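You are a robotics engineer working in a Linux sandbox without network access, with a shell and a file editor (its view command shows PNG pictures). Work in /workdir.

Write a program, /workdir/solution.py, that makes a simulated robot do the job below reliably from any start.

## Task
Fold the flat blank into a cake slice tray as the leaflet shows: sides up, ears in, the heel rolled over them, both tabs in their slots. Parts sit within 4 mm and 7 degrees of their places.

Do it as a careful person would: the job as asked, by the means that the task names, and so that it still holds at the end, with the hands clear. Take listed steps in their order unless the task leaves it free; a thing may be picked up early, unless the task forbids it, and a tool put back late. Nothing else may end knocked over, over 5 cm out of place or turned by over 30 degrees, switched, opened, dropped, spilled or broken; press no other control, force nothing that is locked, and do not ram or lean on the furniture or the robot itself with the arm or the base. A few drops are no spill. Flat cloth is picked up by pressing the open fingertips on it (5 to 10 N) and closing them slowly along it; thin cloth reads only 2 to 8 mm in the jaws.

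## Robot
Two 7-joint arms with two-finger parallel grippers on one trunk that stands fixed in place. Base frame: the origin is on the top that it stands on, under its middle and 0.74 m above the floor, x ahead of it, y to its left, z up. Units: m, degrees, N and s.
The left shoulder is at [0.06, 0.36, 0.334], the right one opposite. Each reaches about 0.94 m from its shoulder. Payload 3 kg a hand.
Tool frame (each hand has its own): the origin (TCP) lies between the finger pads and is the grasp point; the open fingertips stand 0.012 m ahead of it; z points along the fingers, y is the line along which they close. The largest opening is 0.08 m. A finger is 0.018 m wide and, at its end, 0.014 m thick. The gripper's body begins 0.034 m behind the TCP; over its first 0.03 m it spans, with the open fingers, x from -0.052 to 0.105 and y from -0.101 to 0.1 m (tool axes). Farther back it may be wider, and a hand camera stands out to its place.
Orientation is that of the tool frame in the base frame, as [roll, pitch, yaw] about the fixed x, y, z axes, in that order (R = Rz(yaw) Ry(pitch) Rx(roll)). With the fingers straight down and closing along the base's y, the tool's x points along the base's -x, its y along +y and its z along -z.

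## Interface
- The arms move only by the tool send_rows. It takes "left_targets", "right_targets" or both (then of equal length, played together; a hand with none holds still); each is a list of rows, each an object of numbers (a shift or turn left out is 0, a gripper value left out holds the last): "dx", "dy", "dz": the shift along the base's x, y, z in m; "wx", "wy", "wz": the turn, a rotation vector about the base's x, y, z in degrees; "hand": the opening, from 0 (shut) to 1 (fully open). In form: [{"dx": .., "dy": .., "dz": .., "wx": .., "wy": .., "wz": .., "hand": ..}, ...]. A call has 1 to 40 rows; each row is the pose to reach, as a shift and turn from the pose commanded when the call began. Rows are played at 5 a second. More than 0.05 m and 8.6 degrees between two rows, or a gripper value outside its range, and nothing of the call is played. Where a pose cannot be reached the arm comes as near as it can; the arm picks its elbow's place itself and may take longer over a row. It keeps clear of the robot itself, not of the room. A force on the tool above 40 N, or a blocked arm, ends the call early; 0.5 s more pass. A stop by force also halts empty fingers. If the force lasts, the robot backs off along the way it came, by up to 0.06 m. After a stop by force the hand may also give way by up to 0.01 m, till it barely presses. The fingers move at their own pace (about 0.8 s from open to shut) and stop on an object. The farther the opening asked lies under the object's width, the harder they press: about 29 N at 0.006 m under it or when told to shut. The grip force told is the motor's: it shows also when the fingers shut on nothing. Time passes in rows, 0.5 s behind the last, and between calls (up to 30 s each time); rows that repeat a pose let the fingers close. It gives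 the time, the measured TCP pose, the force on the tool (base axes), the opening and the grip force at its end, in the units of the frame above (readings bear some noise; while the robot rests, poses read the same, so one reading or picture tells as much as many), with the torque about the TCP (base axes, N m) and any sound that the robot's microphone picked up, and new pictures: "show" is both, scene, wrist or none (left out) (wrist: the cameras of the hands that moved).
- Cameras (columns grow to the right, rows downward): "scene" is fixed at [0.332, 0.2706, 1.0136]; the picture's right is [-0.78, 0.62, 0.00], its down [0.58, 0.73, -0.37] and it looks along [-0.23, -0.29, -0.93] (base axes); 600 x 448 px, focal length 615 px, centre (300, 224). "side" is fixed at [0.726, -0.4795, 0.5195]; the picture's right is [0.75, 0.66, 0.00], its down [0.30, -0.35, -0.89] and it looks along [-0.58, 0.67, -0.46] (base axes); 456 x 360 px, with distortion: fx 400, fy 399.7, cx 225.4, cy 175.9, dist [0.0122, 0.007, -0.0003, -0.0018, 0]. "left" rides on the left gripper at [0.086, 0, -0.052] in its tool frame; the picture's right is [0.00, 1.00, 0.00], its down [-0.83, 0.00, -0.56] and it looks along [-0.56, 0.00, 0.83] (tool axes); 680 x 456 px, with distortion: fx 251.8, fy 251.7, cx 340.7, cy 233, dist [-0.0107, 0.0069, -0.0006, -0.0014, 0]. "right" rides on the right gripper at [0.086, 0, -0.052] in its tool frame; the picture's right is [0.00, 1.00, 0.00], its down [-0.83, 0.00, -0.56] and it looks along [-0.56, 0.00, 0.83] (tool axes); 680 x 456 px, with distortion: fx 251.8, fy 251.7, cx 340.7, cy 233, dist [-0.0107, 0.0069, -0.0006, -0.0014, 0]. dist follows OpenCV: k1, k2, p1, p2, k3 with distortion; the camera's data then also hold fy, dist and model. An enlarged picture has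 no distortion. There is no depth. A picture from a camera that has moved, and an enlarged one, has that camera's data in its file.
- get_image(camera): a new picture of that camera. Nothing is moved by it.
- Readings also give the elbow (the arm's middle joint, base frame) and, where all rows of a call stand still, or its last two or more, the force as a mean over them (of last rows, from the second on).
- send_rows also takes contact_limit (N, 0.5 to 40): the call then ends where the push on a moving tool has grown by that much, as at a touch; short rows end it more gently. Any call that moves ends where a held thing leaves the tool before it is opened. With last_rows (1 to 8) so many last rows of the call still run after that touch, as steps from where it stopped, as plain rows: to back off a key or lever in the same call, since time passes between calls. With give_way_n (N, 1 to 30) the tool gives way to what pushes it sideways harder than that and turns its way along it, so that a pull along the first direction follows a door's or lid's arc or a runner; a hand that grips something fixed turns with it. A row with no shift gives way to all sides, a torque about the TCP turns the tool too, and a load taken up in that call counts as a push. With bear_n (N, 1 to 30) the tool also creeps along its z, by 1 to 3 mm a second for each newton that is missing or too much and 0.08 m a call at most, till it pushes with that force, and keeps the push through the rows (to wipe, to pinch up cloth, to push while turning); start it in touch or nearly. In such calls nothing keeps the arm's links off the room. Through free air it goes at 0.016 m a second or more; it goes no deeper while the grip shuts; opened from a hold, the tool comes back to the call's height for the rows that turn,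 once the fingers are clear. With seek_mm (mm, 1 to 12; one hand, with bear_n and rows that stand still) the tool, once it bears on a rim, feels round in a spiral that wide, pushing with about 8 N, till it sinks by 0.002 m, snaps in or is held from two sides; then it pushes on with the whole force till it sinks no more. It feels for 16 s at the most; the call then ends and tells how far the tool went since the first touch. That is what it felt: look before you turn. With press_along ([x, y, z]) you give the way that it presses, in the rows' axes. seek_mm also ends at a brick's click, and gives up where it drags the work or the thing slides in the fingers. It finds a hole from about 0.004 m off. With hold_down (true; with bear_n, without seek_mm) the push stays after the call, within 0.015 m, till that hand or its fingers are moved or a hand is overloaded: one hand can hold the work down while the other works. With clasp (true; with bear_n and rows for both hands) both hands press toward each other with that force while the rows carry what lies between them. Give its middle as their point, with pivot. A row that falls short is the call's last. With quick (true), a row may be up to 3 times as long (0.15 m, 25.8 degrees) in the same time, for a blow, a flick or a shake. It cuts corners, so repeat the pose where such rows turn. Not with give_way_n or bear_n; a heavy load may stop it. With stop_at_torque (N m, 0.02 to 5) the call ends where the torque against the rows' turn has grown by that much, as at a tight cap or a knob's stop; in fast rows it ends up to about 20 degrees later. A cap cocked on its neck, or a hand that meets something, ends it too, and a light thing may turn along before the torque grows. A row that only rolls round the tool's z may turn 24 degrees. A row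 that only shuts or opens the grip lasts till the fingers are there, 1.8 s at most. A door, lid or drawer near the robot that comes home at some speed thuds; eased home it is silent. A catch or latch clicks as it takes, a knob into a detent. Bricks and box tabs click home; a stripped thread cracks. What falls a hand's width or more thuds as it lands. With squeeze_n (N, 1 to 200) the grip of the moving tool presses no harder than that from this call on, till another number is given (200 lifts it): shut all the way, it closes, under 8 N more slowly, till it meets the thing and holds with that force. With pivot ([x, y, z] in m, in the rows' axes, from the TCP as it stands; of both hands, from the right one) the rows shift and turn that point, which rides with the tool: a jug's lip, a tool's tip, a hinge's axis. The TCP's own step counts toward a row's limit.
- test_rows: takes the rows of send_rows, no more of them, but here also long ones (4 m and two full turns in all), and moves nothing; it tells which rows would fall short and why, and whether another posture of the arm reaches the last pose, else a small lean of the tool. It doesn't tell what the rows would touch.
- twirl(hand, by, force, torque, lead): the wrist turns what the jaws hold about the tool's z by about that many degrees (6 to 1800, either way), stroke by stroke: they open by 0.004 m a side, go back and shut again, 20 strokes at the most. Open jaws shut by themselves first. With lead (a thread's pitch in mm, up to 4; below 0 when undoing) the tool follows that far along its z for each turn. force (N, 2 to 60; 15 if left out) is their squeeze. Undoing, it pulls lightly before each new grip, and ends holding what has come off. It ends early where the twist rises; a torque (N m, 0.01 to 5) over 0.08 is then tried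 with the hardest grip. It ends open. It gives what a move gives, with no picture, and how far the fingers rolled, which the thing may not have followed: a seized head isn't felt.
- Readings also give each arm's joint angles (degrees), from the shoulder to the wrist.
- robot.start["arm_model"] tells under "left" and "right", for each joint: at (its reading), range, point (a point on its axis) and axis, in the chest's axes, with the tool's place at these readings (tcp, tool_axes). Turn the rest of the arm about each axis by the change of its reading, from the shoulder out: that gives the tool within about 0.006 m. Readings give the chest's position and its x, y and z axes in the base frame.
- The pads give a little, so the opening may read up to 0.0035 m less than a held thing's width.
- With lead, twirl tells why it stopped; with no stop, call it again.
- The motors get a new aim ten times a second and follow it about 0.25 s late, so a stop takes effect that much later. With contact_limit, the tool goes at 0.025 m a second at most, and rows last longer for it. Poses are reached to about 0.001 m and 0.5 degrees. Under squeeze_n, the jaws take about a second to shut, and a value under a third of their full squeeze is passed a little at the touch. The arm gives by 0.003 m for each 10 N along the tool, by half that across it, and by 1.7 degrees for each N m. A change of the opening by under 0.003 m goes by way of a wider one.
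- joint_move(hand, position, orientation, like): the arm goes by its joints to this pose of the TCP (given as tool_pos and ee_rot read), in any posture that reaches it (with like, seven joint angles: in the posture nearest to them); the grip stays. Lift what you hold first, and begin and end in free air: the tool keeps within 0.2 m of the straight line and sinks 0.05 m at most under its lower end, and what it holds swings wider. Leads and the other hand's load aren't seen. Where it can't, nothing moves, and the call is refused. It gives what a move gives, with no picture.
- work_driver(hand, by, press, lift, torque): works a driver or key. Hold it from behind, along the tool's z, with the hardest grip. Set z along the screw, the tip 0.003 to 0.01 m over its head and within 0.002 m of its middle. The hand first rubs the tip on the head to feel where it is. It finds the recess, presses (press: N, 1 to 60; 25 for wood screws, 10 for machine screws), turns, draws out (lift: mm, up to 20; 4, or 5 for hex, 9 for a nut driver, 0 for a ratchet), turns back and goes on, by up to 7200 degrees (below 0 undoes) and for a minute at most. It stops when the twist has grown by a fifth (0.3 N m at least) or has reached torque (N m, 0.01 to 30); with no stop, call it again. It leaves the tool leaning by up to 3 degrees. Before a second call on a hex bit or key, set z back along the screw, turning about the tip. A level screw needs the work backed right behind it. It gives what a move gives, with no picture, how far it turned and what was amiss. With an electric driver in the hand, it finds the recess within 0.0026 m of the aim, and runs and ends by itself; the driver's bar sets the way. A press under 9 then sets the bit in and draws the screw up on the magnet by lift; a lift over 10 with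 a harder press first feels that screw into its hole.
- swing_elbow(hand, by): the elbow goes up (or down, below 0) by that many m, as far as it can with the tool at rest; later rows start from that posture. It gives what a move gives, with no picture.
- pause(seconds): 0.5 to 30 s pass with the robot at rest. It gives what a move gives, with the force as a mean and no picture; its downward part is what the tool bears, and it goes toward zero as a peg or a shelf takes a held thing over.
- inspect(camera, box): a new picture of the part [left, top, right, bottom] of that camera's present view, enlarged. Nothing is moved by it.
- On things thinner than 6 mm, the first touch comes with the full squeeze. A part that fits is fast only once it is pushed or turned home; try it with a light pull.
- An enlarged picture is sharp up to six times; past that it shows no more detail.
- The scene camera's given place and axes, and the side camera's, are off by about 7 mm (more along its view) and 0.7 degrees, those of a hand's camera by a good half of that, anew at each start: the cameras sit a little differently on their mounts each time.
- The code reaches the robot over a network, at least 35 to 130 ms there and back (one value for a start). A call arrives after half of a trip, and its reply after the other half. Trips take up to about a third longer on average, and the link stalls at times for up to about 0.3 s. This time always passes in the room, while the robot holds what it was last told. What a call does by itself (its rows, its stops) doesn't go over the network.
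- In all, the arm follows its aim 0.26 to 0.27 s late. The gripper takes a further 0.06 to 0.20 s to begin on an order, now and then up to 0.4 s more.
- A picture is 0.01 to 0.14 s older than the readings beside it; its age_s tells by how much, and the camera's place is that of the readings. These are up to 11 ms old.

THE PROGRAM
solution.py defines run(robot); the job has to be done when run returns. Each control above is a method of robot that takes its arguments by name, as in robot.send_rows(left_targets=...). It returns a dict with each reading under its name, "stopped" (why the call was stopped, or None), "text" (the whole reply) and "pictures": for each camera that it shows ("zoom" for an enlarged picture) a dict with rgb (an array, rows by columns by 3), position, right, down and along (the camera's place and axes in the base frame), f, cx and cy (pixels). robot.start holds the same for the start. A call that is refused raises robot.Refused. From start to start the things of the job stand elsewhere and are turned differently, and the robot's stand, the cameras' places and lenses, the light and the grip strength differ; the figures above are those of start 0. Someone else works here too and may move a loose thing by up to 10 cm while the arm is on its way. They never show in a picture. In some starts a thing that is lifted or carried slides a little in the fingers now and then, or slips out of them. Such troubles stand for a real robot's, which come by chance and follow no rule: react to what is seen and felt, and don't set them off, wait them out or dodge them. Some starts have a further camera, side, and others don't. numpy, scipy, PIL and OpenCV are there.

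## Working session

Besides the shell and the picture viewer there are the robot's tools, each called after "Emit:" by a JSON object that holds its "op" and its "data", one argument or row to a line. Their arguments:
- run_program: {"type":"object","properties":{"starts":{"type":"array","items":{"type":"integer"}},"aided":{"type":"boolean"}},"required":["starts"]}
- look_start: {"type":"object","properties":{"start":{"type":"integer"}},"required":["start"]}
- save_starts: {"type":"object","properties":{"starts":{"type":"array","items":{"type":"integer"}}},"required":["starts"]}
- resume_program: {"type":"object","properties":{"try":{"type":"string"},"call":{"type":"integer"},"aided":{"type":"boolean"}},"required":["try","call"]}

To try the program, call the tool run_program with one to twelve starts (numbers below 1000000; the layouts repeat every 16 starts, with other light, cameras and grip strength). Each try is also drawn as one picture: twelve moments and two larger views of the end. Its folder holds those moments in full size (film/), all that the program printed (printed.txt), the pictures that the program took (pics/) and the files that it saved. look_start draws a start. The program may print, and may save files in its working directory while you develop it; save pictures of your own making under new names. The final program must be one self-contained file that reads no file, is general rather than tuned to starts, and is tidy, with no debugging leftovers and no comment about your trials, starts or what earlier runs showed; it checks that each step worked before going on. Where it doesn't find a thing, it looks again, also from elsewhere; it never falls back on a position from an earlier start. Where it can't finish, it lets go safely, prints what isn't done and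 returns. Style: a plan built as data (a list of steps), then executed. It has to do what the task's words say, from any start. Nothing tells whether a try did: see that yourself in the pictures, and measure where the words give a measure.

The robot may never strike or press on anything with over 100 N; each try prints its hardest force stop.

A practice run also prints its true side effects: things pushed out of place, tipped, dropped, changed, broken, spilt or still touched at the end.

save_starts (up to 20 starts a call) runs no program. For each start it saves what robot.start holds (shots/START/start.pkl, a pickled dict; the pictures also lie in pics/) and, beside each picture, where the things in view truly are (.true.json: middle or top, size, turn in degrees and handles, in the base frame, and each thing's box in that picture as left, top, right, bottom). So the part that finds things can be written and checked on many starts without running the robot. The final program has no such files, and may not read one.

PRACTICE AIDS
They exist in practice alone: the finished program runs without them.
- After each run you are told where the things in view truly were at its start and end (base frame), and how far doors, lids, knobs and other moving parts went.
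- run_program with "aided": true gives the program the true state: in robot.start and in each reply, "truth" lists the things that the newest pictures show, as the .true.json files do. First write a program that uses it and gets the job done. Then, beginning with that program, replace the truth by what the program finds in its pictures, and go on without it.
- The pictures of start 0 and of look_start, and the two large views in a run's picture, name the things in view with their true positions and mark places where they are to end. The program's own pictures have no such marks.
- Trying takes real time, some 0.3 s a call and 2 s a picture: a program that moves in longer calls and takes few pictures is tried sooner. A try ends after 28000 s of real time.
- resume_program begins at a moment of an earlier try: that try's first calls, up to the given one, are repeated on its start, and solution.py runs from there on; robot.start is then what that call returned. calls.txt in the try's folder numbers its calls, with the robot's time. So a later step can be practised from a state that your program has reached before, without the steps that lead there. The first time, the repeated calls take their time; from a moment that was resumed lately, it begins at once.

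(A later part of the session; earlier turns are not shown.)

```bash
cd /workdir && cat src/c_card.py src/d_vision.py
```

```text
# ---------------------------------------------------------------- the card

LENGTH, HALF, WALL, THICK = .175, .056, .06, .002
SLANT = np.degrees(np.arctan2(HALF, LENGTH))
FLAP = .124                                         # from the heel crease to the ends of the tabs
FOLDS = ('left side', 'right side', 'left ear', 'right ear', 'heel wall', 'wall top', 'inner wall')
FOLDED = np.array([90, 90, 90 + SLANT, 90 + SLANT, 90, 90, 90])


def side_frame(k):
    """At the heel's left (k = 1) or right corner: x along the side's crease to the tip, k times y outward."""
    return flat(0, k * HALF, -k * SLANT)


def cut_panels():
    """The panels of the flat blank: outline, the panel it hangs on, and its crease (a point, an axis)."""
    def outline(points, T=np.eye(4), k=1):
        return moved(T, np.c_[points, np.full(len(points), THICK / 2)] * [1, k, 1])

    def mirrored(*points):
        return outline(list(points) + [(u, -v) for u, v in points[::-1]])

    side = [(0, 0), (np.hypot(LENGTH, HALF), 0), (np.hypot(LENGTH, HALF), WALL), (0, WALL)]
    ear = [(0, .003), (0, .059), (-.026, .059), (-.045, .046), (-.045, .003)]
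    panels = [(outline([(0, HALF), (LENGTH, 0), (0, -HALF)]), None, None, None)]
    panels += [(outline(side, side_frame(k), k), 0, [0, k * HALF], k * side_frame(k)[:3, 0]) for k in (1, -1)]
    panels += [(outline(ear, side_frame(k), k), i, [0, k * HALF], side_frame(k)[:3, 1]) for i, k in ((1, 1), (2, -1))]
    panels += [(mirrored((0, HALF), (-WALL, HALF)), 0, [0, 0], Y),
               (mirrored((-WALL, .053), (-.065, .053)), 5, [-WALL, 0], Y),
               (mirrored((-.065, .0515), (-.1215, .036), (-FLAP, .028)), 6, [-.065, 0], Y)]
    return panels


def rim(outline, spacing):
    """Points round a flat convex outline, and at each the direction that points out of it."""
    points, outward = [], []
    for a, b in zip(outline, np.roll(outline, -1, axis=0)):
        n = int(np.linalg.norm(b - a) / spacing)
        out = unit(np.cross(b - a, np.cross(b - a, outline.mean(axis=0) - a)))
        points += [a + (b - a) * (i + .5) / n for i in range(n)]
        outward += [out] * n
    return np.reshape(points, (-1, 3)), np.reshape(outward, (-1, 3))


PANELS = cut_panels()
FACES = np.outer([.5, -.5], THICK * Z)


class Card:
    """The card's place (x, y, yaw) and the angles of its folds."""

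    def __init__(self, place, folds=(0,) * 7):
        self.state = np.r_[place, folds].astype(float)

    @property
    def frame(self):
        return flat(*self.state[:3])

    @property
    def folds(self):
        return self.state[3:]

    def put(self, T):
        self.state[:3] = T[0, 3], T[1, 3], yaw_of(T)

    def panels(self, T=None):
        """The pose of each panel."""
        poses = [self.frame if T is None else T]
        for (_, parent, point, axis), angle in zip(PANELS[1:], self.folds):
            poses.append(poses[parent] @ about(np.r_[point, THICK / 2], axis, angle))
        return np.array(poses)

    def rims(self, spacing):
        """Points round the panels, but not on flat creases, and their outward directions, in the blank's frame."""
        parts = [(T, *rim(panel[0], spacing)) for T, panel in zip(self.panels(np.eye(4)), PANELS)]
        P, out = np.vstack([moved(T, P) for T, P, _ in parts]), np.vstack([N @ T[:3, :3].T for T, _, N in parts])
        between = P[None] - P[:, None]
        facing = (out @ out.T < -.9) & (np.abs((between * out[:, None]).sum(-1)) < .012)
        free = ~(facing & (np.linalg.norm(between, axis=-1) < spacing)).any(axis=1)
        return P[free], out[free]

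    def dots(self):
        """The card's rims and corners as spheres without size, in the blank's frame."""
        P = np.vstack([self.rims(.03)[0]] + [moved(T, panel[0]) for T, panel in zip(self.panels(np.eye(4))[1:], PANELS[1:])])
        return np.c_[P, np.zeros(len(P))]


# ---------------------------------------------------------------- seeing

class View:
    """A picture, with a map of where it shows the green top; mount is the error of its camera's given place."""

    def __init__(self, picture, mount):
        self.picture, self.mount = picture, mount
        self.camera = pose(picture['position'], np.array([picture[k] for k in ('right', 'down', 'along')]).T)
        self.rgb = np.asarray(picture['rgb'], np.float32)
        r, g, _ = cv2.split(cv2.GaussianBlur(self.rgb, (0, 0), 1))
        hue = (g - r) / (g + r + 20)
        top = np.median(hue[hue > .07]) if np.mean(hue > .07) > .02 else .2
        self.green = np.clip((hue - top) / .07 + 1.45, 0, 1).astype(np.float32)

    def project(self, P, mount=None):
        """Pixels of the points P; far outside the picture for points that it can't show."""
        mount, p = self.mount if mount is None else mount, self.picture
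        C = self.camera @ pose(mount[:3], Rotation.from_rotvec(mount[3:], degrees=True).as_matrix())
        d = (P - C[:3, 3]) @ C[:3, :3]
        x, y = (np.clip(d[..., i] / np.maximum(d[..., 2], 1e-4), -2.5, 2.5) for i in (0, 1))
        k1, k2, p1, p2, k3 = p['dist'] if p.get('dist') is not None else np.zeros(5)
        r = np.minimum(x * x + y * y, 3.5)
        x, y = x * k + 2 * p1 * x * y + p2 * (r + 2 * x * x), y * k + p1 * (r + 2 * y * y) + 2 * p2 * x * y
        return np.stack([p['cx'] - .5 + p['f'] * x, p['cy'] - .5 + (p.get('fy') or p['f']) * y], axis=-1)

    def shows(self, px, border=0):
        return ((px > border) & (px < np.array(self.green.shape[::-1]) - 1 - border)).all(axis=-1)

    def green_at(self, P):
        """1 where the points P lie on green, 0 where on something else, NaN outside the picture."""
        px = self.project(P)
        shown = self.shows(px)
        i = np.where(shown[..., None], px + .5, 0).astype(int)
        return np.where(shown, self.green[i[..., 1], i[..., 0]], np.nan)

    def cover(self, card):
        """What the card covers of this picture, at four times its size."""
        mask = np.zeros(np.multiply(self.green.shape, 4), np.uint8)
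        for T, (outline, *_) in zip(card.panels(), PANELS):
            corners = self.project(moved(T, np.vstack([np.r_[outline, rim(outline, .02)[0]] + f for f in FACES])))
            cv2.fillConvexPoly(mask, cv2.convexHull(np.int32(corners * 4 + 2)), 1)
        return mask

    def silhouette(self, card):
        """Points of the card that lie on its outline in this picture: panel, place in the flat blank, outward normal."""
        mask, found = self.cover(card), []
        for i, (T, (outline, *_)) in enumerate(zip(card.panels(), PANELS)):
            P, out = rim(outline, .004)
            for f in FACES:
                px = self.project(moved(T, P + f))
                along = self.project(moved(T, P + f + 1e-4 * np.cross(out, Z))) - px
                normal = along[:, ::-1] * [1, -1] / (np.linalg.norm(along, axis=1, keepdims=True) + 1e-9)
                found += [np.c_[np.full(len(P), i), P + f, px, sign * normal] for sign in (1, -1)]
        found = np.vstack(found)
        found = found[self.shows(found[:, 4:6], 8)]
        for step, covered in ((.6, 0), (2.5, 0), (5, 0), (-1, 1)):
            i = np.int32((found[:, 4:6] + step * found[:, 6:]) * 4 + 2)
            found = found[mask[i[:, 1], i[:, 0]] == covered]
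        return found[:, 0].astype(int), found[:, 1:4], found[:, 6:]

    def edges(self, px, normal, reach):
        """From each pixel along its normal, the nearest step from something else out to green: how far, or NaN."""
        def sample(image, offsets):
            at = (px[:, None] + offsets[..., None] * normal[:, None]).astype(np.float32)
            return cv2.remap(image, at[..., 0], at[..., 1], cv2.INTER_LINEAR, borderMode=cv2.BORDER_REPLICATE)

        steps = np.arange(-reach - 2, reach + 2.1, .5)
        g = sample(self.green, steps)
        rising = (g[:, 4:-5] < .5) & (g[:, 5:-4] >= .5) & (g[:, :-9] < .3) & (g[:, 9:] > .7)
        rough = steps[4:-5][np.where(rising, np.abs(steps[4:-5]), np.inf).argmin(axis=1)] + .25
        colour = sample(self.rgb, rough[:, None] + np.arange(-2.5, 2.6, .5))
        change = colour[:, -1] - colour[:, 0]
        share = ((colour - colour[:, :1]) @ change[..., None])[..., 0] / ((change ** 2).sum(-1)[:, None] + 1e-6)
        fine = rough + 2.75 - .5 * np.clip(share, 0, 1).sum(axis=1)
        return np.where(rising.any(axis=1), np.where(np.abs(fine - rough) < 1.2, fine, rough), np.nan)


def search(views, rims, places, width):
    """Of the places (x, y, yaw), where a thing with these rims best shows against the green: place and score."""
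    P, out = rims

    def scores(places, width):
        c, s = np.cos(np.radians(places[:, 2:])), np.sin(np.radians(places[:, 2:]))
        sides = [np.stack(np.broadcast_arrays(places[:, :1] + c * Q[:, 0] - s * Q[:, 1],
                                              places[:, 1:2] + s * Q[:, 0] + c * Q[:, 1], Q[:, 2]), axis=-1)
                 for Q in (P - width * out, P + width * out)]
        inside, outside = (np.array([view.green_at(Q) for view in views]) for Q in sides)
        return np.nan_to_num(outside * (1 - inside)).max(axis=0).mean(axis=1) - np.nan_to_num(inside).max(axis=0).mean(axis=1)

    rough = np.concatenate([scores(part, width) for part in np.array_split(places, len(places) // 3000 + 1)])
    near = grid(np.linspace(-1, 1, 7) * width, np.linspace(-1, 1, 7) * width, np.linspace(-4, 4, 7))
    places = (places[np.argsort(-rough)[:30], None] + near).reshape(-1, 3)
    fine = (scores(places, width) + scores(places, width / 2) + scores(places, width / 4) / 2) / 2.5
    return places[fine.argmax()], fine.max()


def fit(views, card, doubt, mounts=(), reaches=(14, 7, 3, 2)):
    """Fits the card's state (doubt: how far each entry may be off) and the listed mounts to the outlines in the views.

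    Gives the card, what doubt is left, and the length of outline that agrees, in m, for each panel.
    """
    guess = np.r_[card.state, np.zeros(6 * len(mounts))]
    scale = np.r_[doubt, np.tile([.004] * 3 + [.4] * 3, len(mounts))]
    x = (np.r_[(card.state, *mounts)] - guess) / scale

    def unpack(x):
        state = guess + x * scale
        return Card(state[:3], state[3:10]), {id(m): part for m, part in zip(mounts, state[10:].reshape(-1, 6))}

    def pixels(view, poses, fitted, panel, P):
        return view.project(moved(poses[panel], P[:, None])[:, 0], fitted.get(id(view.mount)))

    def misses(x):
        card, fitted = unpack(x)
        poses = card.panels()
        return np.concatenate([((pixels(view, poses, fitted, panel, P) - aim) * normal).sum(axis=1)
                               for view, panel, P, normal, aim in matches])

    for reach in reaches:
        card, matches = unpack(x)[0], []
        for view in views:
            panel, P, normal = view.silhouette(card)
            if len(P):
                px = pixels(view, card.panels(), {}, panel, P)
                off = view.edges(px, normal, reach)
                matches.append((view, *(a[~np.isnan(off)] for a in (panel, P, normal, px + off[:, None] * normal))))
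        if not matches:
            return card, np.array(doubt), np.zeros(len(PANELS))
        for _ in range(4):
            miss = misses(x)
            J = np.column_stack([(misses(x + step) - miss) / 1e-3 for step in 1e-3 * np.eye(len(x))])
            weight = .3 / (1 + (miss / (reach / 3)) ** 2)
            stiffness = J.T @ (weight[:, None] * J) + np.eye(len(x))
            x = x - np.linalg.solve(stiffness, J.T @ (weight * miss) + x)
        for mount in mounts:
            mount[:] = unpack(x)[1][id(mount)]
    agrees = np.concatenate([match[1] for match in matches])[np.abs(misses(x)) < 1.5]
    left = np.sqrt(np.diag(np.linalg.inv(stiffness))) * scale
    return unpack(x)[0], left[:10], .004 * np.bincount(agrees, minlength=len(PANELS))


def stray(views, card):
    """The share of a band just inside the card's outline where the views show green instead."""
    green = []
    for view in views:
        depth = cv2.distanceTransform(view.cover(card)[2::4, 2::4].copy(), cv2.DIST_L2, 3)
        green += list(view.green[(depth > 3.5) & (depth < 7)] > .85)
    return np.mean(green) if green else 1


def find_card(views, card):
    """Searches each view for the card, folded as it is believed to be: the best place and its score."""
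    places = grid(np.arange(-.08, .45, .014), np.arange(-.35, .35, .014), np.arange(0, 360, 6))
    P, out = card.rims(.03)
    middle = P.mean(axis=0) * [1, 1, 0]
    place, score = max((search([view], (P - middle, out), places, .012) for view in views), key=lambda found: found[1])
    T = flat(*place) @ pose(-middle)
    return np.array([T[0, 3], T[1, 3], place[2]]), score


def find_leaflet(views):
    """The pose of the middle of the leaflet's front edge, x pointing behind it, and how well it shows."""
    half, _, _, lean = Room.LEAFLET
    up = np.array([np.sin(lean), 0, np.cos(lean)])
    P = np.array([y * Y for y in np.linspace(.02 - half, half - .02, 16)] +
                 [k * half * Y + h * up for k in (1, -1) for h in np.linspace(.02, .06, 8)])
    out = np.array([-X] * 16 + [Y] * 8 + [-Y] * 8)
    places = np.r_[grid(np.arange(.2, .6, .016), np.arange(-.35, .35, .016), np.arange(-32, 33, 4)),
                   grid(np.arange(-.3, -.03, .016), np.arange(-.35, .35, .016), np.arange(148, 213, 4))]
    place, score = search(views, (P, out), places, .016)
    return flat(*place), score
```

```bash
cd /workdir && cat src/e_hands.py src/f_plan.py
```

```text
# ---------------------------------------------------------------- where the hands go, in the blank's frame

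TIP, FINGER, OPEN = .0122, .014, .08                # fingertips ahead of the TCP, a finger's thickness, widest gap
HOVER, HIGH = .09, .14                              # heights of the fingertips: clear of the walls, and of a raised flap


def fingers(u, v, z, facing, lean=0):
    """The hand with the middle of its fingertips at (u, v, z), its camera toward facing, leaning back from +u."""
    R = rot(Y, -lean) @ rot(Z, facing) @ rot(X, 180)
    return pose(np.array([u, v, z]) - TIP * R[:, 2], R)


def knuckle(facing, u, z, gap=0, lean=0, v=0):
    """The hand, closing along u, with the outer edge of its front fingertip at (u, v, z)."""
    return fingers(*([u, v, z] - rot(Y, -lean) @ X * (gap / 2 + FINGER)), facing, lean)


def raised(T, z=HOVER):
    return shifted(T, (z + TIP - T[2, 3]) * Z)


def drag_spot(u, facing, lean):
    """Open fingers that stand on their edges on the flap, where they have the best hold on the flat blank."""
    return flat(u, 0, facing) @ fingers(.009 * np.sign(lean), 0, THICK + .0023, 0, lean)


def side_crease(k):
    """On a side's crease near the tip, x pointing across it to the floor of the tray."""
    return side_frame(k) @ flat(np.hypot(LENGTH, HALF) - .02, 0, -90 * k)


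def hold_pose(k, facing):
    """Open fingers on the floor and the heel wall, out of the way of side k."""
    return fingers(-.01, -k * .018, THICK, facing, lean=-.5)


def ear_sweep(k, facing, angles):
    """Poses in which the front finger of the open hand has turned the ear by these angles."""
    poses = []
    for t in np.radians(180 - SLANT + np.asarray(angles)):
        along, ahead = np.array([np.cos(t), np.sin(t)]), np.array([-np.sin(t), np.cos(t)])
        u, v = [0, HALF] + .03 * along - (np.abs(ahead) @ [.006, .008] + .002) * ahead
        poses.append(fingers(u - (OPEN + FINGER) / 2, k * v, .042, facing))
    return poses


TIP_GRIP = fingers(.165, 0, .0195, 0)
TIP_ENTRY = fingers(.205, 0, .0195, 0)
TIP_WAY = [raised(TIP_ENTRY), TIP_ENTRY, TIP_GRIP]
DRAG_SPOTS = [(drag_spot(u, facing, lean), grade) for lean in (10, -10)           # and how well each moves the blank
              for u, facings, grade in ((-.011, (0, 180), 1), (-.05, (0, 180), .8), (-.059, (90, -90), .7)) for facing in facings]
TAB = .012                                          # a finger here meets one of the tabs

# Ways of the heel hand's knuckle: u, z, gap, lean, v.
RAISE_HEEL = [(-.13, .007, 0, 0, TAB), (-.122, .008, 0, 0, TAB), (-.114, .02, 0, 0, TAB), (-.104, .034, 0, 0, TAB),
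              (-.092, .044, 0, 0, TAB), (-.078, .048, 0, 0, .008), (-.066, .051, 0, 0, .004), (-.056, .0625, 0, 0, 0),
              (-.042, .073, 0, 0, 0), (-.022, .081, .02, 4, 0), (0, .084, .045, 9, 0), (.022, .081, .06, 15, 0),
              (.033, .077, .06, 15, 0)]
ROLL_HEEL = [RAISE_HEEL[-1], (.043, .073, .05, 15, 0), (.046, .069, .037, 15, 0), (.044, .058, .034, 15, 0),
             (.04, .046, .029, 10, 0), (.034, .036, .023, 5, 0), (.028, .031, .016, 0, 0)]


def sides_ways(facing):
    """The ways of the tip hand and of the heel hand while the sides are creased."""
    tip = [side_crease(k) @ knuckle(90 * k, u, z) for k in (1, -1)
           for u, z in ((-.065, HOVER), (-.065, 0), (.025, .04), (-.04, .08))]
    return tip, [raised(hold_pose(1, facing)), hold_pose(1, facing), hold_pose(-1, facing)]


def ears_ways(facing):
    left, right = (ear_sweep(k, facing, (-15, 50, 110, 166)) for k in (1, -1))
    return TIP_WAY, [fingers(-.06, 0, HOVER, facing)] + left + right[::-1]


def heel_ways(facing):
    return TIP_WAY, [fingers(-.08, 0, HIGH, facing), knuckle(facing, -.13, .06), knuckle(facing, -.13, 0),
                     *(knuckle(facing, *point) for point in (RAISE_HEEL[6], RAISE_HEEL[-1], ROLL_HEEL[3], ROLL_HEEL[-1]))]

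# ---------------------------------------------------------------- planning

ENOUGH = .02        # ease: clearance in m, with 6 degrees to a joint's limit counting as 0.01; more than this gains nothing


def follow(room, hand, q, poses):
    """Joint angles (n, K, 7) from the postures q along the poses (n, K, 4, 4), and the least ease so far (0: failed)."""
    arm = room.arms[hand]
    track, ease = np.zeros(poses.shape[:2] + (7,)), np.zeros(poses.shape[:2])
    alive, least = np.arange(len(q)), np.full(len(q), ENOUGH)
    for k in range(poses.shape[1]):
        if not len(alive):
            break
        p, there = arm.solve(q, poses[alive, k])
        least = np.minimum(least, np.minimum(room.clear(arm.spheres(p), hand), (arm.margin(p) - 3) / 600))
        good = there & (np.abs(p - q).max(axis=1) < .6) & (least > 0)
        alive, q, least = alive[good], p[good], least[good]
        track[alive, k], ease[alive, k] = q, least
    return track, ease


def tracks(room, hand, frames, way):
    """All the ways in which the arm can follow a way given in each of the frames: frame's index, joint angles, ease."""
    poses = frames[:, None] @ np.array(dense(way, .05, 20))
    free = np.flatnonzero(room.clear(placed(poses, HAND), True).min(axis=1) > 0)
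    owner, q = room.arms[hand].postures(poses[free, 0]) if len(free) else (free, np.zeros((0, 7)))
    track, ease = follow(room, hand, q, poses[free[owner]])
    done = ease[:, -1] > 0
    return free[owner][done], track[done], ease[done, -1]


def between_arms(room, hand, mine, others):
    """Least distance of the two arms for each pair of tracks; the ways themselves keep the hands apart."""
    A = room.arms[hand].spheres(mine)[:, None, :, None]
    B = room.arms[OTHER[hand]].spheres(others)[None, :, None]
    n = -len(HAND)
    return np.minimum(apart(A[..., :n, :], B), apart(A[..., n:, :], B[..., :n, :])).min(axis=(2, 3)) - .005


class Setup:
    """Which hand works at the tip, how the heel hand faces, both postures, and the place of the card."""

    def __init__(self, ways, value, ease, frame, tip, facing, postures):
        self.ways, self.value, self.ease, self.frame, self.facing, self.postures = ways, value, ease, frame, facing, postures
        self.tip, self.heel = tip, OTHER[tip]


def best_setup(room, card, ways, frames, costs, now, gripping=None):
    """The easiest setup, less its cost, where the card lies (the first frame) or at another; None if there is none."""
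    def effort(hand, track):
        return np.abs(track[:, 0] - now[hand]).sum(axis=1) * 3e-4

    card_ease = np.minimum(room.clear(placed(frames, card.dots())), room.on_table(moved(frames, PANELS[0][0]))) + .008
    card_ease[0] += .015                            # the card lies there already
    order = np.array([i for i in np.argsort(costs) if card_ease[i] > .008], int)
    best = None
    for batch in np.array_split(order, len(order) // 150 + 1):
        if not len(batch) or best and best.value > ENOUGH - costs[batch[0]] - .003:
            break
        for tip, toward in (('left', 1), ('right', -1)):
            own = batch[frames[batch, 1, 0] * toward > -.4]
            at_tip, tip_track, tip_ease = tracks(room, tip, frames[own], ways(90)[0])
            tip_value = tip_ease - effort(tip, tip_track)
            if gripping == tip and len(frames) == 1:
                held, ease = follow(room, tip, now[tip][None], np.tile(frames @ TIP_GRIP, (1, tip_track.shape[1], 1, 1)))
                at_tip, tip_track = np.r_[at_tip, 0], np.r_[tip_track, held]
                tip_ease, tip_value = np.r_[tip_ease, ease[0, -1]], np.r_[tip_value - .006, ease[0, -1] or -1]
            at_tip, own = own[at_tip], own[np.unique(at_tip)]
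            for facing in (90, -90):
                at_heel, heel_track, heel_ease = tracks(room, OTHER[tip], frames[own], ways(facing)[1])
                at_heel, heel_value = own[at_heel], heel_ease - effort(OTHER[tip], heel_track)
                for i in np.unique(at_heel):
                    a, b = (np.flatnonzero(at == i)[np.argsort(-value[at == i])[:5]]
                            for at, value in ((at_tip, tip_value), (at_heel, heel_value)))
                    ease = np.minimum(np.minimum(tip_ease[a, None], heel_ease[b]), card_ease[i])
                    cost = (tip_ease - tip_value)[a, None] + (heel_ease - heel_value)[b] + costs[i]
                    if best and (ease - cost).max() <= best.value:
                        continue
                    ease = np.minimum(ease, between_arms(room, tip, tip_track[a, ::-2], heel_track[b, ::-2]))
                    m, n = np.unravel_index(np.where(ease > 0, ease - cost, -np.inf).argmax(), ease.shape)
                    if ease[m, n] > 0 and (not best or ease[m, n] - cost[m, n] > best.value):
                        best = Setup(ways, ease[m, n] - cost[m, n], ease[m, n], frames[i], tip, facing,
                                     {tip: tip_track[a[m], 0], OTHER[tip]: heel_track[b[n], 0]})
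    return best


class Roads:
    """The ways along which the card can slide over the table, on a grid of places of its middle."""

    RANGES = np.arange(-.08, .45, .02), np.arange(-.3, .31, .02), np.arange(0, 360, 10)
    MIDDLE = np.array([.03, 0, 0])
    SWING = np.radians(.15)                         # m of way that a degree of turn counts as

    def __init__(self, room, card, spots):
        self.frames = flat(*grid(*self.RANGES).T) @ pose(-self.MIDDLE)
        gap = np.zeros(len(self.frames))
        for part in np.array_split(np.arange(len(gap)), 10):
            T = self.frames[part]
            S = placed(T, card.dots())
            hand = np.max([room.clear(placed(T @ spot, HAND), True) for spot in spots], axis=0)
            gap[part] = np.min([room.clear(S) + .005, room.off_leaflet(S) * 3, hand, room.on_table(moved(T, PANELS[0][0])) + .01], axis=0)
        toll = 1 + (np.maximum(.022 - gap, 0) / .008) ** 2
        shape = [len(r) for r in self.RANGES]
        cell = grid(*map(np.arange, shape))
        edges = []
        for step in grid(*[(-1, 0, 1)] * 3)[14:]:
            a = np.flatnonzero(((cell + step >= 0) & (cell + step < shape))[:, :2].all(axis=1))
            b = np.ravel_multi_index((cell[a] + step).T, shape, mode='wrap')
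            edges.append((np.linalg.norm(step * [.02, .02, 10 * self.SWING]) * (toll[a] + toll[b]) / 2, a, b))
        length, a, b = map(np.concatenate, zip(*edges))
        self.graph = coo_matrix((length, (a, b)), shape=(len(gap),) * 2).tocsr()

    def way_length(self, A, B):
        turn = (yaw_of(A) - yaw_of(B) + 180) % 360 - 180
        return np.hypot(np.linalg.norm(moved(A - B, self.MIDDLE[None])[..., 0, :], axis=-1), turn * self.SWING)

    def costs(self, frame):
        """For each place, the cost of the way from frame, and the place before it on that way."""
        return dijkstra(self.graph, False, self.way_length(self.frames, frame).argmin(), True)

    def route(self, frame, goal):
        before, way = self.costs(goal)[1], [self.way_length(self.frames, frame).argmin()]
        while before[way[-1]] >= 0:
            way.append(before[way[-1]])
        return [frame, *self.frames[way[1:-1]], goal]


def joint_route(room, card, hand, start, goal, other, seed):
    """Postures from start to goal between which the arm can go straight, clear of the room, the card and the other arm."""
    arm, obstacles = room.arms[hand], (room.arms[OTHER[hand]].spheres(other), placed(card.frame, card.dots()))

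    def gaps(q):
        S = arm.spheres(q)
        return np.stack(room.gaps(S, hand) + [apart(S, O) for O in obstacles] + [(S[..., 2] - S[..., 3]).min(-1) - .05], axis=-1)

    def line(a, b):
        return np.linspace(a, b, int(np.abs(b - a).max() / .04) + 2)

    def free(q):
        """Where an end is tighter than is wanted, the way has to gain room as it leaves that end."""
        need = (at_ends + np.abs(q[:, None] - ends).max(axis=-1)[..., None] * wanted * 2).min(axis=1) - .001
        return (gaps(q) >= np.minimum(need, wanted)).all(axis=-1)

    def advance(tree, toward):
        """Grows the tree toward a posture as far as it is free; True if it gets there."""
        nearest = min(tree, key=lambda way: np.abs(way[-1] - toward).sum())
        q = line(nearest[-1], toward)
        blocked = np.flatnonzero(~free(q))
        if not len(blocked) or blocked[0] > 2:
            tree.append(nearest + [q[blocked[0] - 2 if len(blocked) else -1]])
        return not len(blocked)

    def shortened(way):
        for _ in range(40):
            (a, b), (s, t) = np.sort(random.choice(len(way) - 1, 2, replace=False)), random.uniform(size=2)
            p, q = way[a] + s * (way[a + 1] - way[a]), way[b] + t * (way[b + 1] - way[b])
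            if free(line(p, q)).all():
                way = way[:a + 1] + [p, q] + way[b + 1:]
        kept = [0]
        while kept[-1] < len(way) - 1:
            kept.append(next((j for j in range(len(way) - 1, kept[-1] + 1, -1) if free(line(way[kept[-1]], way[j])).all()), kept[-1] + 1))
        return [way[j] for j in kept]

    ends, random = np.array([start, goal]), np.random.default_rng(seed)
    at_ends = gaps(ends)
    low, high = np.maximum(ends.min(axis=0) - .7, arm.lo + .1), np.minimum(ends.max(axis=0) + .7, arm.hi - .1)
    for wanted in np.outer([1, .5], [.03, .01, .015, .025, .02, .02]):
        if not seed and free(line(start, goal)).all():
            return [start, goal]
        trees, found = ([[start]], [[goal]]), []
        for i in range(800):
            grown, rest = trees if i % 2 else trees[::-1]
            advance(grown, random.uniform(low, high))
            if len(grown) > 1 and advance(rest, grown[-1][-1]):
                found.append(shortened(trees[0][-1] + trees[1][-1][-2::-1]))
                trees = [[start]], [[goal]]
                if len(found) == 4:
                    break
        if found:
            return min(found, key=lambda way: np.abs(np.diff(way, axis=0)).sum())
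    raise NoWay(f'the {hand} arm has no free way')
```

```bash
cd /workdir && cat src/g_rig.py; cat dev/dbg.py
```

```text
# ---------------------------------------------------------------- the robot

class Rig:
    """The robot's controls, in terms of poses; every move is given from the pose that was last measured."""

    def __init__(self, robot):
        self.robot, self.now = robot, dict(robot.start)
        self.arms = {hand: Arm(self.now['arm_model'][hand], np.array(self.now['chest position']), hand) for hand in HANDS}
        self.mounts = {camera: np.zeros(6) for camera in self.now['pictures']}

    def call(self, control, **arguments):
        try:
            reply = getattr(self.robot, control)(**arguments)
        except self.robot.Refused as refusal:
            raise NoWay(f'{control} was refused: {refusal}') from None
        self.now.update(reply)
        return reply

    def pose(self, hand):
        return pose(self.now[hand + '_tool_pos'], Rotation.from_euler('xyz', self.now[hand + '_ee_rot'], degrees=True).as_matrix())

    def joints(self, hand):
        return np.radians(self.now[hand + '_joint angles'])

    def force(self, hand):
        return np.array(self.now[hand + '_ft_force'])

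    def gap(self, hand):
        return self.now[hand + '_finger_gap']

    def view(self, camera):
        return View(self.call('get_image', camera=camera)['pictures'][camera], self.mounts[camera])

    def play(self, hand, poses, gaps=None, **options):
        """One row for each pose. Rows go on where the card has only come free of the fingers; any other stop is trouble."""
        gaps, first, stops = np.broadcast_to(np.nan if gaps is None else gaps, len(poses)), 0, 0
        while first < len(poses):
            here, rows = self.pose(hand), []
            for T, gap in zip(poses[first:first + 40], gaps[first:]):
                values = [*(T - here)[:3, 3], *np.degrees(turn_between(here, T)), np.clip(gap / OPEN, 0, 1)]
                rows.append({name: float(x) for name, x in zip(('dx', 'dy', 'dz', 'wx', 'wy', 'wz', 'hand'), values) if not np.isnan(x)})
            stopped = self.call('send_rows', **{hand + '_targets': rows}, **options)['stopped']
            stops += bool(stopped)
            if stopped and ('left the tool' not in stopped or stops > 3):
                raise Trouble(f'the {hand} hand {stopped}')
            row = re.search(r'row (\d+)', stopped or '')
            first += max(int(row[1]) - 2, 0) if row else 40

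    def go(self, hand, *poses, gap=None, step=.025, turn=6):
        """Straight through the poses."""
        self.play(hand, dense([self.pose(hand), *poses], step, turn)[1:], gap)
        if max(np.divide(distance(self.pose(hand), poses[-1]), [.012, 6])) > 1:
            raise Trouble(f'the {hand} hand falls short of its way')

    def trace(self, hand, frame, facing, points):
        """Leads the knuckle slowly through points (u, z, gap, lean, v) of a frame, from the first one on."""
        rows = np.vstack([np.linspace(a, b, int(np.max(np.abs(np.subtract(b, a)) / [.003, .003, .008, 3, .003])) + 2)[1:]
                          for a, b in zip(points, points[1:])])
        self.play(hand, [frame @ knuckle(facing, *row) for row in rows], rows[:, 2])

    def nudge(self, hand, by, **options):
        self.go(hand, shifted(self.pose(hand), by), **options)

    def jaws(self, hand, gap, **options):
        self.play(hand, [self.pose(hand)] * 5, gap, **options)

    def press(self, hand, force):
        """Pushes down, in small steps, till the hand bears that force."""
        for _ in range(12):
            missing = force - self.force(hand)[2]
            if missing < 1.5:
                return
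            self.nudge(hand, -Z * min(.003, missing / 4000))
        raise Trouble(f'the {hand} hand finds nothing to press on')

    def skim(self, hand, T):
        """Lowers the fingertips to a pose just over the table, within a few tenths of a mm of its height."""
        self.go(hand, shifted(T, .005 * Z))
        self.go(hand, shifted(T, .001 * Z))
        for _ in range(5):
            high = self.pose(hand)[2, 3] - T[2, 3]
            if abs(high) < .0003:
                break
            self.nudge(hand, -Z * high * .8)

    def touch(self, hand, way, force, farthest):
        """Creeps that way till the hand pushes with about that force."""
        start, idle = self.pose(hand)[:3, 3], self.force(hand)
        for _ in range(5):
            self.play(hand, [self.pose(hand)] * 6, bear_n=force, press_along=way.tolist())
            if (self.pose(hand)[:3, 3] - start) @ way > farthest:
                break
            if (idle - self.force(hand)) @ way > force / 2:
                return
        raise Trouble(f'the {hand} hand does not meet the edge of the card')

    def lift(self, hand, z=HOVER):
        if self.pose(hand)[2, 3] < z + TIP - .003:
            self.go(hand, raised(self.pose(hand), z))

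    def hop(self, hand, q):
        T = self.arms[hand].place(q)
        reply = self.call('joint_move', hand=hand, position=T[:3, 3].tolist(), like=np.degrees(q).tolist(),
                          orientation=Rotation.from_matrix(T[:3, :3]).as_euler('xyz', degrees=True).tolist())
        if reply['stopped']:
            raise Trouble(f'the {hand} arm {reply["stopped"]}')
        if np.abs(self.joints(hand) - q).max() > .3:
            raise NoWay(f'the {hand} arm took another posture')

    def travel(self, room, card, hand, goal):
        """Takes the arm to a posture through free air, in hops that are short enough to be nearly straight."""
        self.lift(hand)
        for attempt in range(3):
            if np.abs(self.joints(hand) - goal).max() < .02:
                return
            way = joint_route(room, card, hand, self.joints(hand), goal, self.joints(OTHER[hand]), attempt)
            try:
                for a, b in zip(way, way[1:]):
                    hops = np.abs((b - a) * [1.3, 1.3, 1.3, 1.3, 1, 1, .6]).max() * (1 + attempt) / 1.1
                    for q in np.linspace(a, b, int(hops) + 2)[1:]:
                        self.hop(hand, q)
                return
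            except NoWay:
                continue
        raise NoWay(f'the {hand} arm does not get to its posture')


# ---- dev
import time as _t
np.set_printoptions(precision=3, suppress=True, linewidth=200)
_S = dict(n=0, truth={}, t0=_t.time(), job=None, verbose=1)
_call = Rig.call
def _short(n): return ''.join(w[0] for w in n[17:].split()).upper()
def _dcall(self, control, **a):
    try: r = _call(self, control, **a)
    except Trouble as t:
        print('REFUSED', t, {h: np.degrees(self.joints(h)).round().astype(int).tolist() for h in HANDS}, a.get('hand'), np.round(a.get('like', 0)).tolist(), np.round(a.get('position', 0), 3)); raise
    _S['n'] += 1
    for t in r.get('truth') or []: _S['truth'][t['name']] = t
    if control == 'get_image' and _S.get('ang') and _true(): print('   true', np.nan_to_num(_true()[1], nan=-99).round(1))
    hand = a.get('hand') or next((h for h in HANDS if h + '_targets' in a), None)
    if hand and (_S['verbose'] or r['stopped']):
        B = _S['job'].card.frame; M = np.linalg.inv(B) @ self.pose(hand); p = (M[:3, 3] + TIP * M[:3, 2]) * 1000; F = B[:3, :3].T @ self.force(hand)
        s = f"  [{_S['n']}] {control[:4]} {hand[0]} n{len(a.get(hand + '_targets', []))}{' bear' if 'bear_n' in a else ''} p {p[0]:.1f} {p[1]:.1f} {p[2]:.1f} F {F[0]:.1f} {F[1]:.1f} {F[2]:.1f} g {self.gap(hand) * 1000:.1f}"
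        if control == 'joint_move': s += f" q {np.degrees(self.joints(hand)).round().astype(int).tolist()} dq {np.abs(np.degrees(self.joints(hand)) - a['like']).max():.0f}"
        extra = [l for l in r['text'].split('\n') if l.strip() and not l.startswith(('left_', 'right_', 'time', 'chest', 'right joints', 'left joints', 'head pan', 'stops so far', 'stopped in'))]
        print(s + (f" STOP {r['stopped']}" if r['stopped'] else '') + (f' TEXT {extra}' if extra else ''))
    return r
Rig.call = _dcall
def _true():
    T = _S['truth']; t = T.get('cake slice blank')
    if not t: return None
    B = flat(*t['centre'][:2], t['yaw'] + 90) @ pose([-.0875, 0, 0])
    return B, np.array([T.get('cake slice blank ' + f, {}).get('now', np.nan) for f in FOLDS]), t['tilt']
_fit = fit
def fit(views, card, doubt, *a, **k):
    c, left, ag = _fit(views, card, doubt, *a, **k); tr = _true()
    s = f"[{_S['n']}] fit {c.state[0]:.4f} {c.state[1]:.4f} {c.state[2]:.1f} moved {(np.linalg.inv(card.frame) @ c.frame)[:2, 3] * 1000} {c.state[2] - card.state[2]:.1f} folds {c.folds.round().astype(int)} agree {ag.sum():.2f} stray {stray(views, c):.2f} doubt {left[0] * 1000:.1f} {left[1] * 1000:.1f} {left[2]:.1f}"
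    if tr:
        E = np.linalg.inv(tr[0] @ pose([.0875, 0, 0])) @ c.frame @ pose([.0875, 0, 0]); s += f" | err {E[0, 3] * 1000:.1f} {E[1, 3] * 1000:.1f} {yaw_of(E):.1f} true {np.nan_to_num(tr[1], nan=-99).round().astype(int)}" + (f' tilt {tr[2]}' if tr[2] else '')
    print(s.replace('  ', ' ').replace('  ', ' '))
    if a: print('   mounts', {n: (m * [1000, 1000, 1000, 1, 1, 1]).round(2).tolist() for n, m in _S['job'].rig.mounts.items()})
    return c, left, ag
_best = best_setup
def best_setup(room, card, ways, frames, *a):
    s = _best(room, card, ways, frames, *a)
    print(f"[{_S['n']}] setup {ways.__name__} of {len(frames)}:", s and f"ease {s.ease * 1000:.0f} val {s.value * 1000:.0f} {s.frame[:2, 3]} {yaw_of(s.frame):.0f} tip {s.tip} {s.facing} " + str([np.degrees(q).round().astype(int).tolist() for q in s.postures.values()]), f"t {_t.time() - _S['t0']:.0f}")
    return s
_leaf = find_leaflet
def find_leaflet(views):
    T, s = _leaf(views); print(f"[{_S['n']}] leaflet {T[:2, 3]} {yaw_of(T):.0f} score {s:.2f}"); return T, s
_fc = find_card
def find_card(views, card):
    p, s = _fc(views, card); print(f"[{_S['n']}] find_card {p} score {s:.2f}"); return p, s
_leg = Job.leg
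def _dleg(self, route, spots):
    r = _leg(self, route, spots); print(f"[{_S['n']}] leg {r[0]} u {r[1][0, 3]:.3f} f {yaw_of(r[1]):.0f} steps {len(r[3])} to {r[3][-1][:2, 3]} {yaw_of(r[3][-1]):.0f} q {np.degrees(r[2][0]).round().astype(int).tolist()}"); return r
Job.leg = _dleg
_init = Job.__init__
def _dinit(self, robot):
    _S['job'] = self; _init(self, robot)
Job.__init__ = _dinit

import pickle as _p, base64 as _b
def _wrap(i, name, step):
    def f(job, *a):
        print(f"== [{_S['n']}] {name} t {_t.time() - _S['t0']:.0f}"); _S['ang'] = i >= 7
        su = job.setup and dict(vars(job.setup), ways=job.setup.ways.__name__)
        st = dict(at=i, n=_S['n'], state=job.card.state, loose=job.loose, gripping=job.gripping, setup=su, leaflet=job.room.leaflet, table=job.room.table,
                  mounts=job.rig.mounts, now={k: v for k, v in job.rig.now.items() if k not in ('pictures', 'truth', 'text')})
        open(f"state_{_S['n']:03d}.txt", 'w').write(_b.b64encode(_p.dumps(st)).decode())
        return step(job, *a)
    return f
PLAN = [(n, _wrap(i, n, s), a, b) for i, (n, s, a, b) in enumerate(PLAN)]
def _resume(robot, code):
    st = _p.loads(_b.b64decode(code))
    class R:
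        start = dict(st['now'], pictures=dict.fromkeys(st['mounts']))
        def __getattr__(self, k): return getattr(robot, k)
    job = Job(R()); job.card.state[:] = st['state']; job.loose = st['loose']; job.gripping = st['gripping']; job.room.leaflet = st['leaflet']; job.room.table = st['table']; job.rig.mounts = st['mounts']
    if st['setup']:
        job.setup = Setup.__new__(Setup); vars(job.setup).update(st['setup'], ways=globals()[st['setup']['ways']])
    _S['n'] = st['n']; return job, st['at']
```

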